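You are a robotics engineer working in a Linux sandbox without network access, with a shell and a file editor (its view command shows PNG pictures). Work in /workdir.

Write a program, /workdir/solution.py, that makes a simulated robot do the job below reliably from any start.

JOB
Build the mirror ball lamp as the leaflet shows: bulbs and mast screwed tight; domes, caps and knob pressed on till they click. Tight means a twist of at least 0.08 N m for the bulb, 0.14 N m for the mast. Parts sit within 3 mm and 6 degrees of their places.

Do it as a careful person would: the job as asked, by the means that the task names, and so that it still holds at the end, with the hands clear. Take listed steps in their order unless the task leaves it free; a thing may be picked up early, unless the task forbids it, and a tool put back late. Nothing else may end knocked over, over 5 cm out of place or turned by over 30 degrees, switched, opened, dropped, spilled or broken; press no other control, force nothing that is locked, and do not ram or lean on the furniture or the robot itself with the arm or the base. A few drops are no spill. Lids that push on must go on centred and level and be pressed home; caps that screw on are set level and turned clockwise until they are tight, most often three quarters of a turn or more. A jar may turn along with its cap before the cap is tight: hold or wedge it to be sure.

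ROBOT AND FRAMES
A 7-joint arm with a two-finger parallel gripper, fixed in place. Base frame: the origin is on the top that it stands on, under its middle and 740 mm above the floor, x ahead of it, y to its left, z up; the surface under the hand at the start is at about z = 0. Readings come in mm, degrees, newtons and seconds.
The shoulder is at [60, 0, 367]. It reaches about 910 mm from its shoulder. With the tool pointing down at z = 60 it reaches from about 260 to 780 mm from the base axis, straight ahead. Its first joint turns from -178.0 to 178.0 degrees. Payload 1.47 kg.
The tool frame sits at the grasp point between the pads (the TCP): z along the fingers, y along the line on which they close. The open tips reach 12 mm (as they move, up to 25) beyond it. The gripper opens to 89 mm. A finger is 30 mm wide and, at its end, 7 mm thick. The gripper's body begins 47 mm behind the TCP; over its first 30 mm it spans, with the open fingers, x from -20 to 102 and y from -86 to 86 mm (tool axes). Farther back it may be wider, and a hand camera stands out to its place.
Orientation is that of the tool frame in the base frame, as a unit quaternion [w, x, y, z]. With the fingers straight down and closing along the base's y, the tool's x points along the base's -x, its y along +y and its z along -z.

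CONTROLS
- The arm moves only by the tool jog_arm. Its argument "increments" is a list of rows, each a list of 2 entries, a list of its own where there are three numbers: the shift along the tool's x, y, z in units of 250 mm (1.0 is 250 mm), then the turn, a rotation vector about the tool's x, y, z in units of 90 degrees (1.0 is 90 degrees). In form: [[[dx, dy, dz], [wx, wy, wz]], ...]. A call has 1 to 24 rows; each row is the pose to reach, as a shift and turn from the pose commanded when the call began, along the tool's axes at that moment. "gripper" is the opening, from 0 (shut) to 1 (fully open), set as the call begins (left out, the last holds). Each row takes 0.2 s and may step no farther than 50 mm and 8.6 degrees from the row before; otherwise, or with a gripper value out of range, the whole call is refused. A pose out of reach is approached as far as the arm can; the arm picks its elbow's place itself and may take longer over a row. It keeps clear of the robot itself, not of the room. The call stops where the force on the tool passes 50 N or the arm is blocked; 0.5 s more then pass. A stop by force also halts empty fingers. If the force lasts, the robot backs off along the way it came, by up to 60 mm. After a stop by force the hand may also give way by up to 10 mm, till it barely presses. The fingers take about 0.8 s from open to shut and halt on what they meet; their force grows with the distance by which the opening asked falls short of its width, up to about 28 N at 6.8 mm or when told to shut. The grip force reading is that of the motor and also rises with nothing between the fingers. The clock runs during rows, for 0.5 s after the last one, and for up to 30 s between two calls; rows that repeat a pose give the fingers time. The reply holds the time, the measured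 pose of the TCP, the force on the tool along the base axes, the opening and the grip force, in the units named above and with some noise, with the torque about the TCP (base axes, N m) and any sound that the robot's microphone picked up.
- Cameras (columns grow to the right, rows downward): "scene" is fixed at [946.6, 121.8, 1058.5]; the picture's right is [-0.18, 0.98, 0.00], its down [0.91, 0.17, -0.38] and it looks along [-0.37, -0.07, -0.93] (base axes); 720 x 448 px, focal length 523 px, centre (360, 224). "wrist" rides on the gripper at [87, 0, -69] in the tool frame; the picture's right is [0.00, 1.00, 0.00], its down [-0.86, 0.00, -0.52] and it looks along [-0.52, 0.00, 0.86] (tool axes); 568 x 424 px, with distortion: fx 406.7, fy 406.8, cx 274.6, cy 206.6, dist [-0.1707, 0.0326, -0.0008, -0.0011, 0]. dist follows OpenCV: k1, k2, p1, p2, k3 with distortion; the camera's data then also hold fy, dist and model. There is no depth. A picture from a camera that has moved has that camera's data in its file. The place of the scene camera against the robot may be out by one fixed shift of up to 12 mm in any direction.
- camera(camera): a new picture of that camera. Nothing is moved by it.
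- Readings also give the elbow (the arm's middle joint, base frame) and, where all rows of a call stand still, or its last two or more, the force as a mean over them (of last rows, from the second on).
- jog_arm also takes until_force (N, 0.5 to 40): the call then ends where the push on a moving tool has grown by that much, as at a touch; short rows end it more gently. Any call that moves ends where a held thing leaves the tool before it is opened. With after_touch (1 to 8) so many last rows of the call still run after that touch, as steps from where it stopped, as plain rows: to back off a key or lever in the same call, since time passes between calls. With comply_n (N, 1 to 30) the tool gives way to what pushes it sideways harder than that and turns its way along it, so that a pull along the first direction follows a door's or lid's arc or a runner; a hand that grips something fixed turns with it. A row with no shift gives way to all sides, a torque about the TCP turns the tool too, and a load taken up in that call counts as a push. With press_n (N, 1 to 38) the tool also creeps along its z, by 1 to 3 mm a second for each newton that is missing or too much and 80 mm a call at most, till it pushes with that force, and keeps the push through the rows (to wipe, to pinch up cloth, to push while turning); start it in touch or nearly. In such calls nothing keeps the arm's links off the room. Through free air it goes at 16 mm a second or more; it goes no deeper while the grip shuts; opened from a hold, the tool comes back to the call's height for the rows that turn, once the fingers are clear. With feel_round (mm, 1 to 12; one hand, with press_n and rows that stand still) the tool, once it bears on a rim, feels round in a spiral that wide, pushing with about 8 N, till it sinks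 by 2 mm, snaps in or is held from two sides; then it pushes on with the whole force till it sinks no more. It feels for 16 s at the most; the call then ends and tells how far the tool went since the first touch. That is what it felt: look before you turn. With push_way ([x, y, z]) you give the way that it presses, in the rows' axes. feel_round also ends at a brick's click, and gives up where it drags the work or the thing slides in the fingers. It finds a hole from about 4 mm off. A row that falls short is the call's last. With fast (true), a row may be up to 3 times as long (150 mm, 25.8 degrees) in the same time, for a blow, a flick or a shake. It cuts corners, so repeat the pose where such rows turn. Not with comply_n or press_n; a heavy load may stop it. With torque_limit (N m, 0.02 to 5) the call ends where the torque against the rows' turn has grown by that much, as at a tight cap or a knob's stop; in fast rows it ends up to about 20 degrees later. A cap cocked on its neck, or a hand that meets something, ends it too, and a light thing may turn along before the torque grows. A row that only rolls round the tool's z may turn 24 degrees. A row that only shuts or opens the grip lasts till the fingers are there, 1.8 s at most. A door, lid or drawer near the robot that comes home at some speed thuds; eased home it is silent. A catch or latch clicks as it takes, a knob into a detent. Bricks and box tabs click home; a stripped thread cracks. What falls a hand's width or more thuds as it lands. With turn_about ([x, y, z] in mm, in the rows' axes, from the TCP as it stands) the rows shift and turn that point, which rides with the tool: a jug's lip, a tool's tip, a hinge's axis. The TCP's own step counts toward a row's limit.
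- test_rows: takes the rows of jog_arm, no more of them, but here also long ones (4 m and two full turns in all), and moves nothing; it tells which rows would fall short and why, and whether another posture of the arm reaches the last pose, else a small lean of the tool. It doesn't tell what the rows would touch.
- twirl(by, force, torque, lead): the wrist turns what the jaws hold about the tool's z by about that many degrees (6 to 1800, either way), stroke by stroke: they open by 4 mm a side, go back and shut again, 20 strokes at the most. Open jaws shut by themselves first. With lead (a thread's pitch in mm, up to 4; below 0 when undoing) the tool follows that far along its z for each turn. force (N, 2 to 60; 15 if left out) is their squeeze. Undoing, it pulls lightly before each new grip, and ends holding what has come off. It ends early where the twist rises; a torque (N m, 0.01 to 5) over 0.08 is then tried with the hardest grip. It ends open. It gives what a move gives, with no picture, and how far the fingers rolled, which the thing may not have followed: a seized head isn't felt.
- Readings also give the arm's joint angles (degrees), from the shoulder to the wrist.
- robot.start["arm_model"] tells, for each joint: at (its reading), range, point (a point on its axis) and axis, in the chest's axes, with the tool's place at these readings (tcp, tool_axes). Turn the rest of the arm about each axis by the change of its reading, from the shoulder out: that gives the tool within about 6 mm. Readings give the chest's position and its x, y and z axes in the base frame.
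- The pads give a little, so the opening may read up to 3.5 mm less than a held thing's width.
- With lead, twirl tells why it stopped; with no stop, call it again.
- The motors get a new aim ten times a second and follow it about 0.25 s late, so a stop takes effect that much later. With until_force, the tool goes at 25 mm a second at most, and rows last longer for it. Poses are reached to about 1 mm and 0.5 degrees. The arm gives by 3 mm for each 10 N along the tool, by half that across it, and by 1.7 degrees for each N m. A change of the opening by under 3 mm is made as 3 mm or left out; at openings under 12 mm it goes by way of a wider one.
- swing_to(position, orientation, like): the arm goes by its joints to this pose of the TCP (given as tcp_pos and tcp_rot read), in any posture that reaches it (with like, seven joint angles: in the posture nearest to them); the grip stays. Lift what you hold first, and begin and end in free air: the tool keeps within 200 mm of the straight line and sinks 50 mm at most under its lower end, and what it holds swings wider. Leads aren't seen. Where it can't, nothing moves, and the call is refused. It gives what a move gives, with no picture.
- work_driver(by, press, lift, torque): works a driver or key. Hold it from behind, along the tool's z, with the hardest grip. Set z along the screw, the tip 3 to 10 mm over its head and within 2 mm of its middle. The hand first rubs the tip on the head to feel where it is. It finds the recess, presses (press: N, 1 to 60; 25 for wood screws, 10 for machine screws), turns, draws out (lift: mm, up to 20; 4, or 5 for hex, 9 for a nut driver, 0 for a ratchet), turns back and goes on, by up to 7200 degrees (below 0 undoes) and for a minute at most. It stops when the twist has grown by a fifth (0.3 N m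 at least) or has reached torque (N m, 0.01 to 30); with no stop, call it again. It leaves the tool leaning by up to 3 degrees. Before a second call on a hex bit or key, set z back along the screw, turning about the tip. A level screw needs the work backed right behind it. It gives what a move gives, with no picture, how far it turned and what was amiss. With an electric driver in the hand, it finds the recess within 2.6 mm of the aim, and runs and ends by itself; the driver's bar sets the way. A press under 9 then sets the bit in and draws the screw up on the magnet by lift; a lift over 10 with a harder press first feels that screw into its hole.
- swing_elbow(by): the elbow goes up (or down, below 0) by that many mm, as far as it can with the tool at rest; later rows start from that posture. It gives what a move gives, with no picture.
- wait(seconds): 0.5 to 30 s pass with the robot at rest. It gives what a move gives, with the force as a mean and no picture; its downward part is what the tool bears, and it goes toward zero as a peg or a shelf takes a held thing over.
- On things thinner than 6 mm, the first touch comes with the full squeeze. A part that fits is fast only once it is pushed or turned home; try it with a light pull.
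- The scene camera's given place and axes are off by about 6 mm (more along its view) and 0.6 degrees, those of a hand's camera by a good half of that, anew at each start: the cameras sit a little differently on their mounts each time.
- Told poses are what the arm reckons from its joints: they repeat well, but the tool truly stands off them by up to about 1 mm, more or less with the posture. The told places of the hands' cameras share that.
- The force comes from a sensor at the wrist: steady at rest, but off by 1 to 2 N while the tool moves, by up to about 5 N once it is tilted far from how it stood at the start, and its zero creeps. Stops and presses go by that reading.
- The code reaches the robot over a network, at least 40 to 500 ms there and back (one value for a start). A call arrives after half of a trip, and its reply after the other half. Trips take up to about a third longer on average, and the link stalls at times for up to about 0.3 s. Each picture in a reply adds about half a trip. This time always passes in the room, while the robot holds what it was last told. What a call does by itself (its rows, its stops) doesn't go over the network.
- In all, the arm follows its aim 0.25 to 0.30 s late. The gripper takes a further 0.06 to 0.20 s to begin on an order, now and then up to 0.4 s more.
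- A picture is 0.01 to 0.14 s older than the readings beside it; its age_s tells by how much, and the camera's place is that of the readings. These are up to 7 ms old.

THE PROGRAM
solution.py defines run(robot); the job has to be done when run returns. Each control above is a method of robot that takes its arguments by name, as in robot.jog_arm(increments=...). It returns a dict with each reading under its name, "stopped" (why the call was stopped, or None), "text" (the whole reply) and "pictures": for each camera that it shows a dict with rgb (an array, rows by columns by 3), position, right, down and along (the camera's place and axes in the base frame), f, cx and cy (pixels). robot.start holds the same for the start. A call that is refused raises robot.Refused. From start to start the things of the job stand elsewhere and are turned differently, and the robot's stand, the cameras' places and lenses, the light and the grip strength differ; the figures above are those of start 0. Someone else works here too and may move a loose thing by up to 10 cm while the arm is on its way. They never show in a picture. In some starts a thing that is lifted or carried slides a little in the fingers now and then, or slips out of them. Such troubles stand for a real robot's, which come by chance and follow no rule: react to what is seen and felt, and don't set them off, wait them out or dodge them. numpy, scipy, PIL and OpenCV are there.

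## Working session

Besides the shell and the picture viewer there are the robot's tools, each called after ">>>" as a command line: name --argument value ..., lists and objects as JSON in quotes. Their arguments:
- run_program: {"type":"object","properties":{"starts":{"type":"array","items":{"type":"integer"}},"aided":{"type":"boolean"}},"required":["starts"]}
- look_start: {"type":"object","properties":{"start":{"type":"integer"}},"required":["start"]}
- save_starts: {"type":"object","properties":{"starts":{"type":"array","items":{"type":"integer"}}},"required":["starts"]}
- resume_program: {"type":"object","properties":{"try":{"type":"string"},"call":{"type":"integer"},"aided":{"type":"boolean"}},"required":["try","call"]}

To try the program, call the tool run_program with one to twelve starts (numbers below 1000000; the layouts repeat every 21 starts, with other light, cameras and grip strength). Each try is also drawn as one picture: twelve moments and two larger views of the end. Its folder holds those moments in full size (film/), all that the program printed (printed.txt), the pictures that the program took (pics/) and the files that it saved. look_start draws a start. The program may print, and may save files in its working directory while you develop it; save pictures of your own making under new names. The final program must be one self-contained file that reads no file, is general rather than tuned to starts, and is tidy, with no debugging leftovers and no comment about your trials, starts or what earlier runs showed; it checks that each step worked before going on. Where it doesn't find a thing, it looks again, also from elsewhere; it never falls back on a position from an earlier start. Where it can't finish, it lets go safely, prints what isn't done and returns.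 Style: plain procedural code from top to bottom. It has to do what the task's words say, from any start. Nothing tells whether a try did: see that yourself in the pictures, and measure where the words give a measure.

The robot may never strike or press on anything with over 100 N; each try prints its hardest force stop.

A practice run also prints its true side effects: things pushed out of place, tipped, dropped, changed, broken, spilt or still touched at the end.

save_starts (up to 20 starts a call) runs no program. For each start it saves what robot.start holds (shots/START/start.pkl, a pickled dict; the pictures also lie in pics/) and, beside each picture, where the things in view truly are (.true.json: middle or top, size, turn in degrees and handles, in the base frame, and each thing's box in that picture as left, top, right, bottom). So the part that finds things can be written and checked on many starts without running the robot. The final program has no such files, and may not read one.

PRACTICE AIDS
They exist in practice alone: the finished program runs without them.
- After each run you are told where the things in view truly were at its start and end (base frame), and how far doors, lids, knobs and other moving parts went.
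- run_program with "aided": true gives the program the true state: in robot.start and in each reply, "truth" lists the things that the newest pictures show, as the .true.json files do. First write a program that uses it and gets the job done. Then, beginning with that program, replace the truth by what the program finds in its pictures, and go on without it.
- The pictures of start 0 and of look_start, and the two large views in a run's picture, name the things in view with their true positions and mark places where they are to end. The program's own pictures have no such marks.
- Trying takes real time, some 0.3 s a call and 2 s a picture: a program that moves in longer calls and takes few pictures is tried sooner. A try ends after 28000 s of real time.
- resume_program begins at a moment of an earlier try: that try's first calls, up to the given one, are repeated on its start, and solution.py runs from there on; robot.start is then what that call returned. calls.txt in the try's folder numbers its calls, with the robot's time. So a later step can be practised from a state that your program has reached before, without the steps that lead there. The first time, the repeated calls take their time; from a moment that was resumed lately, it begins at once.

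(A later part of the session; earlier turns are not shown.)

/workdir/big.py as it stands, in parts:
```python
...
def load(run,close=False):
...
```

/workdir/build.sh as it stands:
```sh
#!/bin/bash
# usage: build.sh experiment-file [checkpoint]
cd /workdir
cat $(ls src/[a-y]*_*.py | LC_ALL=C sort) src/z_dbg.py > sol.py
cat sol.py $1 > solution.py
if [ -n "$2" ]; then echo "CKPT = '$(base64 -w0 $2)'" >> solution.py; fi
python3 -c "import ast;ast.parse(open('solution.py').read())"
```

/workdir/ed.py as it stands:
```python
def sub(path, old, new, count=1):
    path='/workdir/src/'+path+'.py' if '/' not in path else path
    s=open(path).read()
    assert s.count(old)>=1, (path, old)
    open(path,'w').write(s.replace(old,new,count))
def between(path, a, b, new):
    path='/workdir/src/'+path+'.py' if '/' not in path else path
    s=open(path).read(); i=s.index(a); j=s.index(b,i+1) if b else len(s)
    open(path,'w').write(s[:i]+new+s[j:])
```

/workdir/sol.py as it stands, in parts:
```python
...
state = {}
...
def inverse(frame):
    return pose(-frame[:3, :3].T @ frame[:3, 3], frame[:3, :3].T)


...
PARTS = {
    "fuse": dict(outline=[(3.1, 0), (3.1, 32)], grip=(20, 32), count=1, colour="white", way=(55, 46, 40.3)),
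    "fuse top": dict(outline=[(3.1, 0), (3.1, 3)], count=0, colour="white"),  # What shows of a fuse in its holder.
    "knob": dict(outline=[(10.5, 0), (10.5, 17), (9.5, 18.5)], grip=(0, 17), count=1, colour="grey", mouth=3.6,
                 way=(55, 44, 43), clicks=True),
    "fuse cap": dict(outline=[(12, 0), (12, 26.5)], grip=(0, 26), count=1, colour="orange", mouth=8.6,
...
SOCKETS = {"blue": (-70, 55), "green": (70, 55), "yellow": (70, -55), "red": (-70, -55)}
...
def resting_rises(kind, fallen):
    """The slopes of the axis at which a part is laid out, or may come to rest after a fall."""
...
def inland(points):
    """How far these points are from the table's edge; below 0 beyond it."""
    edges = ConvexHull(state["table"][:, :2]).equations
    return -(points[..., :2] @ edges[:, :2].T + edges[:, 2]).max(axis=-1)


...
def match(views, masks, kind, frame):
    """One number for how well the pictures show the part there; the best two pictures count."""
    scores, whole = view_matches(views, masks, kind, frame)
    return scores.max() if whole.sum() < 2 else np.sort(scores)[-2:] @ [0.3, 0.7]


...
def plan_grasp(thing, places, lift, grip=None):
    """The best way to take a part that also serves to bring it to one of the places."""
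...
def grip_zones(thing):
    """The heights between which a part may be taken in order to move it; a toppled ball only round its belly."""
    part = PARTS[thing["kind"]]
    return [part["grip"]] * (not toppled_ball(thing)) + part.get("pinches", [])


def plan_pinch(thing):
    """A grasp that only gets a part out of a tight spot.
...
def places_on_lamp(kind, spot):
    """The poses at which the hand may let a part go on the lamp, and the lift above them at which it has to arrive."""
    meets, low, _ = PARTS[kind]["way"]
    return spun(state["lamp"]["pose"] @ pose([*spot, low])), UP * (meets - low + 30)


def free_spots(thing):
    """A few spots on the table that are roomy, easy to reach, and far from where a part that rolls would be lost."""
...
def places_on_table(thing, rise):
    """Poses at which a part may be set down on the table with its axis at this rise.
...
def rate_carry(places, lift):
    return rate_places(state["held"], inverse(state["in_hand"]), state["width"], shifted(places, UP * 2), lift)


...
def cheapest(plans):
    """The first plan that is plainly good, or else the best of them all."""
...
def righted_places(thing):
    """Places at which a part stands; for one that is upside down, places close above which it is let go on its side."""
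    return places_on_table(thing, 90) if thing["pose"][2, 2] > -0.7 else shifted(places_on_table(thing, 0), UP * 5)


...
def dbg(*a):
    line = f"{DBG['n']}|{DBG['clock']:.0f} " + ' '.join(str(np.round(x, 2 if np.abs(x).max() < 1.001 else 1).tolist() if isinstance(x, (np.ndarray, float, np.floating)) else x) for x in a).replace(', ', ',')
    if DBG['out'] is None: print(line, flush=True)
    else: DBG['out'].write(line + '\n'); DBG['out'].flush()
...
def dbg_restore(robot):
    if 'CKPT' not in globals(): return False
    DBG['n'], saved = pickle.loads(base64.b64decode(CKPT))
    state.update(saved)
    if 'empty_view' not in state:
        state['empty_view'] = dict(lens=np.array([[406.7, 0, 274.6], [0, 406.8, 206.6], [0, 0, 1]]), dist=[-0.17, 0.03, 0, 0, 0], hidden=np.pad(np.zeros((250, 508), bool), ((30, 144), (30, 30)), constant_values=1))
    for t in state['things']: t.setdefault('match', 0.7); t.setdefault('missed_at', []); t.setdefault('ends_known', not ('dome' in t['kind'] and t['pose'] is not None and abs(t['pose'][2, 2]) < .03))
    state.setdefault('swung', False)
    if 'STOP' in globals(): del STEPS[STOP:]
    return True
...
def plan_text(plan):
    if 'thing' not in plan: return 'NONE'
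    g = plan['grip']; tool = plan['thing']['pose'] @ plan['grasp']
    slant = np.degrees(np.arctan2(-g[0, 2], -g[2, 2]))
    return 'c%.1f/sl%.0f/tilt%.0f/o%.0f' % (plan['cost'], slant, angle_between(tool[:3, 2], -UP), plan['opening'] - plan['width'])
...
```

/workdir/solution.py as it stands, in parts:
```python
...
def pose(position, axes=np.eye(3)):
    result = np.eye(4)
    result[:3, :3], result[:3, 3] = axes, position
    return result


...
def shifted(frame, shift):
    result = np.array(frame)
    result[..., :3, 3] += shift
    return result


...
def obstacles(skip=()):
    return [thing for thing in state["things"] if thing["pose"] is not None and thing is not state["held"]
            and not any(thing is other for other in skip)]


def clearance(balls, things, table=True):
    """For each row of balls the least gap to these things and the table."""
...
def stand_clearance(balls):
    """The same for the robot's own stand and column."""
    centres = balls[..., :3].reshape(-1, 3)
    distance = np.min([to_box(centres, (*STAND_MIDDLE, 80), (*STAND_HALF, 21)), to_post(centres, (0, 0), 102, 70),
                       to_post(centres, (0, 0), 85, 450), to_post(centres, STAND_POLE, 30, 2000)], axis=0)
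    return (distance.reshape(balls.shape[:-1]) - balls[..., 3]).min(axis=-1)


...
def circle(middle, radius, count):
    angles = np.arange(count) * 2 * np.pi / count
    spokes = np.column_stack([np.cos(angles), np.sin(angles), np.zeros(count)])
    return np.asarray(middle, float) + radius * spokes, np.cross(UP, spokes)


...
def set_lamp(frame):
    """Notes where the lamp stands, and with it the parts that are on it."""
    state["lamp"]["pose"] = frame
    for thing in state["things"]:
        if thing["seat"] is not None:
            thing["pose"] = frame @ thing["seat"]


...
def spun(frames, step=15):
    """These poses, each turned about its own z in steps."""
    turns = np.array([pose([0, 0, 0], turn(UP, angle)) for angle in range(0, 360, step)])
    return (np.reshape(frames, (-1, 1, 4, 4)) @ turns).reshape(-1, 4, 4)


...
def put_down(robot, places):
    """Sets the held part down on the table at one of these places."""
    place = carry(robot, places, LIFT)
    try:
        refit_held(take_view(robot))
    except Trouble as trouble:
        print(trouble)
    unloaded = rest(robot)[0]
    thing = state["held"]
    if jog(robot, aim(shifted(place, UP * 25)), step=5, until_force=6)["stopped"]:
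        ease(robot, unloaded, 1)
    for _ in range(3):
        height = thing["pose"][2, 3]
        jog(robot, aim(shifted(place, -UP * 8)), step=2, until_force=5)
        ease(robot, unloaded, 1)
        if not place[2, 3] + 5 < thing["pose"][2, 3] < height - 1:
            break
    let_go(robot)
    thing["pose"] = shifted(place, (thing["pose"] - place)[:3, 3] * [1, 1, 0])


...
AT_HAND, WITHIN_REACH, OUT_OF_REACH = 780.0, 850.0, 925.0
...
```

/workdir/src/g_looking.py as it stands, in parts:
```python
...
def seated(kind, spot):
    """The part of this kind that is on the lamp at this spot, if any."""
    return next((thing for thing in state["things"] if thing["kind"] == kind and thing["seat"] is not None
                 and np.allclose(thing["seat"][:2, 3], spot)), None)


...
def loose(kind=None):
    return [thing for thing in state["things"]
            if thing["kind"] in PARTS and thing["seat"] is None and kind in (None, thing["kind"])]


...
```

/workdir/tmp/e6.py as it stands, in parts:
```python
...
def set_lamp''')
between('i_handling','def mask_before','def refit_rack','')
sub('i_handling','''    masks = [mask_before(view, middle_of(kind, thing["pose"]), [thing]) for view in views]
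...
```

```bash
cd /workdir; export PYTHONPATH=.:$PYTHONPATH; cat > tmp/t_spots2.py <<'EOF'
import sys,glob,pickle,re,numpy as np, sol as S, time
sys.path.insert(0,'tmp'); import oldsol as O
S.dbg=lambda *a:None
NEW=S.free_spots
def old(thing): O.state.update(S.state); return O.free_spots(thing)
part=int(sys.argv[1]); cases=[]
for d in sorted(glob.glob('runs/04[35]_start*')):
    L=open(d+'/dbg.txt').read().splitlines(); ck=None; seen=set()
    for l in L:
        if 'checkpoint before' in l: ck=l.split('|')[0]
        m=re.match(r'(\d+)\|\d+ put ([a-z ]+) \[',l)
        if m and (m[2] not in seen): cases.append((d,ck,m[2])); seen.add(m[2])
for d,ck,kind in cases[part::2]:
    if kind in('top cap','collar','fuse cap'): continue
    out=[]
    for f in (old,NEW):
        S.free_spots=f
        S.state.update(pickle.load(open(f'{d}/ckpt_{ck}.pkl','rb'))[1])
        things=[t for t in S.loose(kind) if t['pose'] is not None]
        if not things: break
        if 'mouth' in S.PARTS[kind]:
            th=things[0]; plan=S.plan_grasp(th,S.righted_places(th),S.LIFT,S.grip_zones(th)[0]); places=plan.get('places')
        else:
            plan=S.cheapest(S.plan_pinch(t) for t in things); places=None
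        if plan is S.NO_PLAN: out.append('NONE'); continue
        th=plan['thing']
        S.state.update(held=th,in_hand=S.inverse(plan['grip']),width=plan['width'])
        if places is None: places=S.places_on_table(th,S.resting_rises(kind,True)[0])
        costs=S.rate_carry(places,S.LIFT)[1]; p=places[costs.argmin()]
        S.state['held']=None; th['pose']=p
        spot=S.SOCKETS[kind.split()[0]] if 'dome' in kind else S.STUD if kind!='bulb' else [s for s in S.SOCKETS.values() if not S.seated('bulb',s)][0]
        nxt=S.plan_grasp(th,*S.places_on_lamp(kind,spot))
        out.append(f"take {plan['cost']:.1f} put {costs.min():.1f} next {nxt['cost']:.1f} in{S.inland(p[:3,3]):.0f} r{np.hypot(*p[:2,3]):.0f}")
    print(d[-3:],kind,'|',' || '.join(out),flush=True)
EOF
(OMP_NUM_THREADS=1 timeout 560 python3 tmp/t_spots2.py 0 > tmp/a.txt 2>&1 &  OMP_NUM_THREADS=1 timeout 560 python3 tmp/t_spots2.py 1 > tmp/b.txt 2>&1; wait); cat tmp/a.txt tmp/b.txt | sort -k2,3
```

```text
169 ball | take 2.4 put 0.5 next 1.2 in109 r449 || take 3.0 put 1.1 next 2.4 in217 r297
172 ball | take 1.2 put 0.2 next 2.4 in101 r467 || take 1.2 put 0.2 next 2.3 in368 r617
173 ball | take 3.1 put 0.5 next 1.4 in101 r367 || take 3.2 put 0.6 next 1.5 in165 r349
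176 ball | take 3.5 put 0.8 next 1.2 in94 r447 || take 4.0 put 1.3 next 2.4 in232 r284
177 ball | take 1.5 put 0.3 next 1.2 in95 r425 || take 1.5 put 0.3 next 1.2 in240 r658
182 ball | take 4.2 put 1.2 next 1.3 in99 r385 || take 4.0 put 1.1 next 1.2 in262 r707
183 ball | take 2.3 put 0.5 next 1.3 in99 r405 || take 2.2 put 0.4 next 1.6 in226 r760
184 ball | take 2.3 put 0.5 next 1.3 in95 r404 || take 2.2 put 0.5 next 1.2 in198 r689
185 ball | take 2.0 put 0.3 next 1.3 in96 r418 || take 2.0 put 0.3 next 1.3 in255 r708
186 ball | take 1.8 put 0.3 next 1.5 in92 r372 || take 2.8 put 0.9 next 2.7 in198 r278
175 blue dome | take 10.2 put 3.3 next 2.0 in141 r466 || take 10.6 put 3.6 next 2.5 in264 r316
176 blue dome | take 4.9 put 2.7 next 2.2 in209 r385 || take 4.9 put 2.7 next 2.3 in252 r361
178 blue dome | take 16.5 put 3.5 next 2.5 in212 r297 || take 16.5 put 3.6 next 2.7 in283 r288
179 blue dome | take 6.4 put 3.3 next 2.1 in113 r466 || take 6.6 put 3.5 next 2.2 in233 r361
185 blue dome | NONE || NONE
169 bulb | take 6.4 put 0.5 next 4.9 in119 r404 || take 6.4 put 2.8 next 5.1 in206 r277
172 bulb | take 4.2 put 0.7 next 5.3 in121 r448 || take 4.2 put 1.0 next 5.4 in266 r318
174 bulb | take 5.4 put 0.6 next 4.9 in127 r377 || take 5.4 put 0.6 next 6.5 in233 r672
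178 bulb | take 6.3 put 1.9 next 4.9 in240 r279 || take 6.3 put 1.7 next 5.0 in254 r288
181 bulb | take 8.3 put 0.6 next 5.3 in119 r333 || take 8.3 put 0.5 next 6.1 in267 r751
183 bulb | take 7.5 put 0.6 next 5.0 in119 r378 || take 7.5 put 1.0 next 4.8 in162 r346
184 bulb | take 6.0 put 0.6 next 5.8 in102 r382 || take 6.0 put 1.3 next 6.1 in159 r337
186 bulb | take 2.3 put 0.6 next 5.5 in106 r361 || take 2.3 put 4.6 next 5.3 in226 r253
173 green dome | take 9.1 put 3.4 next 2.2 in94 r405 || take 9.3 put 3.6 next 2.5 in237 r320
178 green dome | NONE || NONE
180 green dome | NONE || NONE
185 green dome | NONE || NONE
168 mast | 
169 mast | take 3.0 put 0.6 next 6.7 in185 r371 || take 3.0 put 0.6 next inf in361 r620
178 mast | take 4.4 put 0.7 next 11.0 in135 r354 || take 4.4 put 0.7 next 11.0 in135 r354
172 red dome | take 17.0 put 5.4 next 2.1 in118 r460 || take 17.3 put 5.6 next 2.3 in262 r354
181 red dome | NONE || NONE
169 yellow dome | NONE || NONE
172 yellow dome | take 4.5 put 2.4 next 2.1 in101 r467 || take 4.8 put 2.7 next 2.4 in245 r333
174 yellow dome | take 12.2 put 5.5 next 2.1 in99 r405 || take 12.5 put 5.8 next 3.0 in195 r272
184 yellow dome | take 5.4 put 2.6 next 2.2 in95 r404 || take 5.5 put 2.7 next 2.1 in198 r689
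186 yellow dome | take 5.5 put 3.5 next 2.2 in92 r372 || take 5.8 put 3.7 next 3.0 in198 r278
188 yellow dome | take 14.4 put 3.4 next 2.3 in100 r342 || take 14.6 put 3.6 next 2.6 in180 r263
```

```bash
cd /workdir; export PYTHONPATH=.:$PYTHONPATH; python3 - <<'EOF'
from ed import *
between('h_planning','def free_spots(thing):','    spots = []','''def free_spots(thing):
    """A few spots on the table that are roomy, easy to reach, and far from where a part that rolls would be lost.

    The mast needs more room than the others, and only rolls in a circle.
    """
    cells = state["table"][inland(state["table"]) > 90]
    probes = np.vstack([[0, 0, 15, 55], np.c_[circle((0, 0, 150), 110, 8)[0], np.zeros(8)]])
    balls = np.pad(cells, ((0, 0), (0, 1)))[:, None] + probes
    room = np.minimum(clearance(balls, obstacles([thing]), table=False), stand_clearance(balls))
    out = np.hypot(cells[:, 0], cells[:, 1])
    margin = np.minimum(inland(cells), OUT_OF_REACH - out)
    way = sum(np.linalg.norm(cells - end["pose"][:3, 3], axis=1) for end in (thing, state["lamp"]))
    good_room, good_margin = (80, 150) if thing["kind"] == "mast" else (55, 270)
    costs = ((np.maximum(good_room - room, 0) / 11) ** 2 + (np.maximum(good_margin - margin, 0) / 45) ** 2
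             + ((out - 470) / 90) ** 2 + way / 200)
''')
EOF
./build.sh empty.py; cp bak/final_047.py solution.py
cat > tmp/t_spots3.py <<'EOF'
import sys,glob,pickle,re,numpy as np, sol as S, time
sys.path.insert(0,'tmp'); import oldsol as O
S.dbg=lambda *a:None
NEW=S.free_spots
def old(thing): O.state.update(S.state); return O.free_spots(thing)
kind,step=sys.argv[1:3]
for d in sorted(glob.glob('runs/04[35]_start*'))[int(sys.argv[3])::int(sys.argv[4])]:
    L=open(d+'/dbg.txt').read().splitlines()
    ck=[l.split('|')[0] for l in L if 'checkpoint before '+step in l]
    if not ck: continue
    out=[]; plan=None
    for f in (old,NEW):
        S.free_spots=f
        S.state.update(pickle.load(open(f'{d}/ckpt_{ck[0]}.pkl','rb'))[1])
        th=S.loose(kind)[0]
        if th['pose'] is None or abs(th['pose'][2,2])>.5: break
        plan=plan or S.plan_pinch(th)
        if plan is S.NO_PLAN: break
        S.state.update(held=th,in_hand=S.inverse(plan['grip']),width=plan['width'])
        rises = S.resting_rises(kind, True)[:1 if kind in ("bulb", "mast") else 2]
        places=np.vstack([S.places_on_table(th,r) for r in rises])
        costs=S.rate_carry(places,S.LIFT)[1]; p=places[costs.argmin()]
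        S.state['held']=None; th['pose']=p
        spot=S.SOCKETS[kind.split()[0]] if 'dome' in kind else S.STUD if kind!='bulb' else [s for s in S.SOCKETS.values() if not S.seated('bulb',s)][0]
        nxt=S.plan_grasp(th,*S.places_on_lamp(kind,spot))['cost']
        up=S.plan_grasp(th,S.righted_places(th),S.LIFT)['cost'] if 'dome' in kind and nxt>12 else 0
        out.append(f"{costs.min():.1f} {nxt:.1f} {up:.1f} in{S.inland(p[:3,3]):.0f} r{np.hypot(*p[:2,3]):.0f}")
    if out: print(d[-3:],kind[:4],'|',' || '.join(out),flush=True)
EOF
export OMP_NUM_THREADS=1; ( (timeout 560 python3 tmp/t_spots3.py mast "11 mast" 0 1; timeout 250 python3 tmp/t_spots3.py bulb "7 bulb" 0 2) > tmp/a.txt 2>&1 &  timeout 560 python3 tmp/t_spots3.py "blue dome" "12 blue" 0 1 > tmp/b.txt 2>&1; wait); cat tmp/a.txt tmp/b.txt
```

```text
168 mast | 0.6 7.4 0.0 in120 r454 || 0.6 7.4 0.0 in120 r454
169 mast | 0.6 6.7 0.0 in185 r371 || 0.6 6.7 0.0 in170 r378
171 mast | 0.6 7.7 0.0 in160 r384 || 0.6 7.8 0.0 in140 r390
172 mast | 0.6 7.2 0.0 in83 r491 || 0.6 7.3 0.0 in125 r448
173 mast | 0.6 8.3 0.0 in47 r412 || 0.8 7.5 0.0 in36 r352
174 mast | 0.6 7.3 0.0 in120 r426 || 0.6 7.3 0.0 in120 r426
175 mast | 1.4 7.0 0.0 in85 r431 || 1.4 7.3 0.0 in269 r424
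176 mast | 0.6 7.0 0.0 in117 r459 || 0.7 7.0 0.0 in143 r409
177 mast | 0.6 6.9 0.0 in135 r372 || 0.6 7.0 0.0 in154 r370
178 mast | 0.7 11.0 0.0 in135 r354 || 0.7 10.5 0.0 in219 r353
179 mast | 0.6 9.3 0.0 in134 r387 || 0.6 9.3 0.0 in134 r414
180 mast | 0.6 7.5 0.0 in43 r439 || 0.6 7.7 0.0 in71 r405
181 mast | 0.7 8.3 0.0 in22 r383 || 0.6 7.2 0.0 in262 r773
182 mast | 0.6 7.5 0.0 in78 r390 || 0.9 7.6 0.0 in93 r354
183 mast | 0.6 7.1 0.0 in43 r385 || 0.6 7.4 0.0 in120 r426
184 mast | 0.8 7.6 0.0 in153 r400 || 1.2 7.7 0.0 in167 r381
185 mast | 0.6 7.1 0.0 in120 r368 || 0.9 7.3 0.0 in107 r362
187 mast | 1.3 7.0 0.0 in76 r270 || 0.9 7.7 0.0 in121 r849
188 mast | 0.7 7.0 0.0 in31 r319 || 1.1 7.0 0.0 in51 r294
189 mast | 1.0 7.2 0.0 in166 r432 || 1.0 7.2 0.0 in113 r425
168 bulb | 0.6 5.2 0.0 in106 r422 || 0.6 5.2 0.0 in183 r378
170 bulb | 0.6 5.1 0.0 in127 r418 || 0.7 5.8 0.0 in149 r389
172 bulb | 0.7 5.2 0.0 in121 r448 || 0.8 5.2 0.0 in248 r323
174 bulb | 0.5 5.4 0.0 in106 r338 || 0.5 8.9 0.0 in220 r670
176 bulb | 0.6 5.4 0.0 in121 r393 || 3.3 5.6 0.0 in233 r256
178 bulb | 1.1 7.5 0.0 in205 r276 || 1.0 7.7 0.0 in219 r282
180 bulb | inf 5.6 0.0 in79 r396 || inf 5.6 0.0 in247 r234
182 bulb | 0.6 4.9 0.0 in106 r356 || 0.6 6.5 0.0 in255 r683
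184 bulb | 1.0 5.3 0.0 in92 r308 || 0.6 8.1 0.0 in191 r718
186 bulb | 0.6 5.5 0.0 in106 r361 || 3.5 5.3 0.0 in192 r265
188 bulb | 0.8 5.7 0.0 in100 r364 || 2.5 inf 0.0 in151 r292
168 blue | 1.5 5.6 0.0 in109 r444 || 3.5 5.4 0.0 in239 r311
169 blue | 0.5 7.1 0.0 in79 r442 || 0.7 8.8 0.0 in248 r399
173 blue | 0.5 5.4 0.0 in131 r377 || 4.7 5.4 0.0 in243 r266
174 blue | 0.9 5.7 0.0 in98 r370 || 0.7 15.7 12.4 in186 r397
175 blue | 0.9 5.3 0.0 in115 r448 || 1.2 5.7 0.0 in293 r355
176 blue | 0.5 5.4 0.0 in246 r362 || 0.5 5.4 0.0 in246 r362
177 blue | 0.4 5.4 0.0 in149 r421 || 0.4 6.3 0.0 in281 r679
178 blue | 1.1 inf 17.6 in63 r342 || 1.2 8.9 0.0 in218 r317
179 blue | 0.4 5.4 0.0 in145 r440 || 0.9 5.7 0.0 in278 r369
180 blue | 0.8 6.0 0.0 in63 r413 || 1.9 8.1 0.0 in186 r329
181 blue | 1.2 5.5 0.0 in126 r335 || 1.2 5.5 0.0 in226 r246
182 blue | 0.9 10.5 0.0 in200 r419 || 0.7 5.2 0.0 in358 r693
183 blue | 1.0 5.9 0.0 in89 r411 || 1.6 6.8 0.0 in146 r321
185 blue | 0.8 6.4 0.0 in89 r396 || 0.7 8.3 0.0 in264 r648
187 blue | 0.7 5.5 0.0 in135 r318 || 0.8 5.6 0.0 in239 r285
188 blue | 1.4 6.9 0.0 in148 r434 || 1.4 11.3 0.0 in243 r343
189 blue | 1.4 5.5 0.0 in111 r425 || 2.7 5.5 0.0 in228 r308
```

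```bash
cd /workdir; export PYTHONPATH=.:$PYTHONPATH; grep -n "racked=\|doubts=" src/*.py | cut -c1-200; grep -n "def begin" -A24 src/g_looking.py
```

```text
src/f_motion.py:10:    thing.update(near=middle_of(thing["kind"], thing["pose"]), pose=None, seat=None, racked=False)
src/g_looking.py:281:        thing.update(near=None, doubts=min(thing["doubts"] + 1, 3))
src/g_looking.py:334:    things = [dict(kind=kind, pose=None, near=None, seat=None, match=0.7, doubts=0, ends_known=True,
src/g_looking.py:335:                   racked=kind == "fuse") for kind in kinds]
327:def begin(robot):
328-    """Sets up the state from what the robot tells at the start."""
329-    start = robot.start
330-    learn_arm(start["arm_model"], np.array(start["chest position"]))
331-    state.update(held=None, shunned=[], swung=False)
332-    note(start)
333-    kinds = ["lamp", "rack", "leaflet"] + [kind for kind, part in PARTS.items() for _ in range(part["count"])]
334-    things = [dict(kind=kind, pose=None, near=None, seat=None, match=0.7, doubts=0, ends_known=True,
335-                   racked=kind == "fuse") for kind in kinds]
336-    state.update(things=things, lamp=things[0], rack=things[1], leaflet=things[2],
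337-                 cast={camera: colour_cast([picture]) for camera, picture in start["pictures"].items()},
338-                 told_mount=inverse(state["tool"]) @ told_camera(start["pictures"]["wrist"]))
339-    state["camera_mount"] = state["told_mount"]
340-    view = make_view(start["pictures"]["wrist"], "wrist", place_balls(state["tool"][None], loaded_hand())[0])
341-    hand_and_border = np.pad(view["hidden"][1:-1, 1:-1], 1, constant_values=1).astype(np.uint8)
342-    state["empty_view"] = dict(lens=view["lens"], dist=view["dist"],
343-                               hidden=cv2.dilate(hand_and_border, np.ones((61, 61))) > 0)
344-
345-
```

```bash
cd /workdir; export PYTHONPATH=.:$PYTHONPATH; python3 - <<'EOF'
from ed import *
sub('g_looking','''ends_known=True,
                   racked=kind == "fuse") for kind in kinds]''','''ends_known=True,
                   racked=kind == "fuse", parked=False) for kind in kinds]''')
sub('h_planning','''    The mast needs more room than the others, and only rolls in a circle.
''','''    Room counts for more with the long mast, which only rolls in a circle, and with a part that has to be moved again.
''')
sub('h_planning','''(80, 150) if thing["kind"] == "mast" else (55, 270)''','''(80, 150) if thing["kind"] == "mast" or thing["parked"] else (55, 270)''')
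sub('i_handling','''    thing["pose"] = shifted(place, (thing["pose"] - place)[:3, 3] * [1, 1, 0])
''','''    thing.update(pose=shifted(place, (thing["pose"] - place)[:3, 3] * [1, 1, 0]), parked=True)
''')
sub('z_dbg',"t.setdefault('match', 0.7);","t.setdefault('match', 0.7); t.setdefault('parked', False);")
EOF
./build.sh empty.py; cp bak/final_047.py solution.py
cat > tmp/t_spots4.py <<'EOF'
import sys,glob,pickle,re,numpy as np, sol as S, time
sys.path.insert(0,'tmp'); import oldsol as O
S.dbg=lambda *a:None
NEW=S.free_spots
def old(thing): O.state.update(S.state); return O.free_spots(thing)
for d in sorted(glob.glob('runs/04[35]_start*'))[int(sys.argv[1])::2]:
    L=open(d+'/dbg.txt').read().splitlines()
    ck=[l.split('|')[0] for l in L if 'checkpoint before 11 mast' in l]
    if not ck: continue
    out=[]
    for f in (old,NEW):
        S.state.update(pickle.load(open(f'{d}/ckpt_{ck[0]}.pkl','rb'))[1])
        for t in S.state['things']: t['parked']=False
        for kind in ('yellow dome','ball'):
            th=S.loose(kind)[0]; th['pose']=S.pose(f(th)[0])
        m=S.loose('mast')[0]
        if m['pose'] is None: break
        p=S.plan_grasp(m,*S.places_on_lamp('mast',S.STUD))
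        m['seat']=S.pose([0,0,48]); S.set_lamp(S.state['lamp']['pose'])
        q=S.plan_grasp(m,S.spun(m['pose']),S.LIFT,S.MAST_NUT)
        b=S.loose('blue dome')[0]
        r=S.plan_grasp(b,*S.places_on_lamp('blue dome',S.SOCKETS['blue']))
        out.append(f"{S.plan_text(p).split('/')[:2]} nut {q['cost']:.1f} blue {r['cost']:.1f}".replace("'",""))
    if out: print(d[-3:],'|',' || '.join(out),flush=True)
EOF
export OMP_NUM_THREADS=1; (timeout 560 python3 tmp/t_spots4.py 0 > tmp/a.txt 2>&1 &  timeout 560 python3 tmp/t_spots4.py 1 > tmp/b.txt 2>&1; wait); cat tmp/a.txt tmp/b.txt | sort
```

```text
168 | [c7.3, sl-40] nut 7.9 blue 7.1 || [c7.3, sl-40] nut 7.9 blue 7.1
169 | [NONE] nut 7.8 blue 8.1 || [NONE] nut 7.8 blue 8.1
171 | [c10.0, sl60] nut 7.9 blue 2.3 || [c10.0, sl60] nut 7.9 blue 2.3
172 | [c7.3, sl70] nut 7.8 blue 2.3 || [c7.3, sl70] nut 7.8 blue 2.3
173 | [c7.1, sl70] nut 7.8 blue 6.1 || [c7.1, sl70] nut 7.8 blue 5.6
174 | [c7.0, sl70] nut 7.8 blue inf || [c7.0, sl70] nut 7.8 blue inf
175 | [c9.5, sl-50] nut 8.0 blue 12.7 || [c9.5, sl-50] nut 8.0 blue 12.7
176 | [c6.9, sl70] nut 7.8 blue 5.9 || [c6.9, sl70] nut 7.8 blue 5.4
177 | [c7.0, sl70] nut 7.8 blue 9.9 || [c7.3, sl70] nut 7.8 blue 9.9
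178 | [NONE] nut 7.9 blue 18.6 || [NONE] nut 7.9 blue 18.6
179 | [c9.9, sl60] nut 7.9 blue inf || [c9.9, sl60] nut 7.9 blue inf
180 | [c10.2, sl90] nut 7.8 blue 10.0 || [c10.2, sl90] nut 7.8 blue 10.0
181 | [c6.9, sl70] nut 7.9 blue 6.3 || [c6.9, sl70] nut 7.9 blue 6.0
182 | [c10.0, sl-50] nut 7.8 blue 10.7 || [c10.0, sl-50] nut 7.8 blue 11.4
183 | [c8.0, sl80] nut 7.8 blue 8.8 || [c8.2, sl80] nut 7.8 blue 8.8
184 | [c8.7, sl-40] nut 8.1 blue 3.3 || [c9.0, sl-40] nut 8.1 blue 3.3
185 | [c7.3, sl70] nut 7.9 blue inf || [c7.3, sl70] nut 7.9 blue inf
186 | [c5.3, sl-30] nut 7.9 blue 2.2 || [c5.3, sl-30] nut 7.9 blue 2.2
187 | [c7.4, sl70] nut 7.9 blue 6.0 || [c7.4, sl70] nut 7.9 blue 5.6
188 | [c8.5, sl80] nut 7.8 blue 11.3 || [c8.5, sl80] nut 7.8 blue 11.3
189 | [c9.1, sl60] nut 7.8 blue 7.0 || [c9.1, sl60] nut 7.8 blue 7.2
```

```bash
cd /workdir; export PYTHONPATH=.:$PYTHONPATH; ./build.sh empty.py; python3 final.py tmp/fin.py; rm -rf bak/src_049; cp -r src bak/src_049; grep -c over_table solution.py
```

```text
unused: ['run']
long: [] lines 2490
0
```

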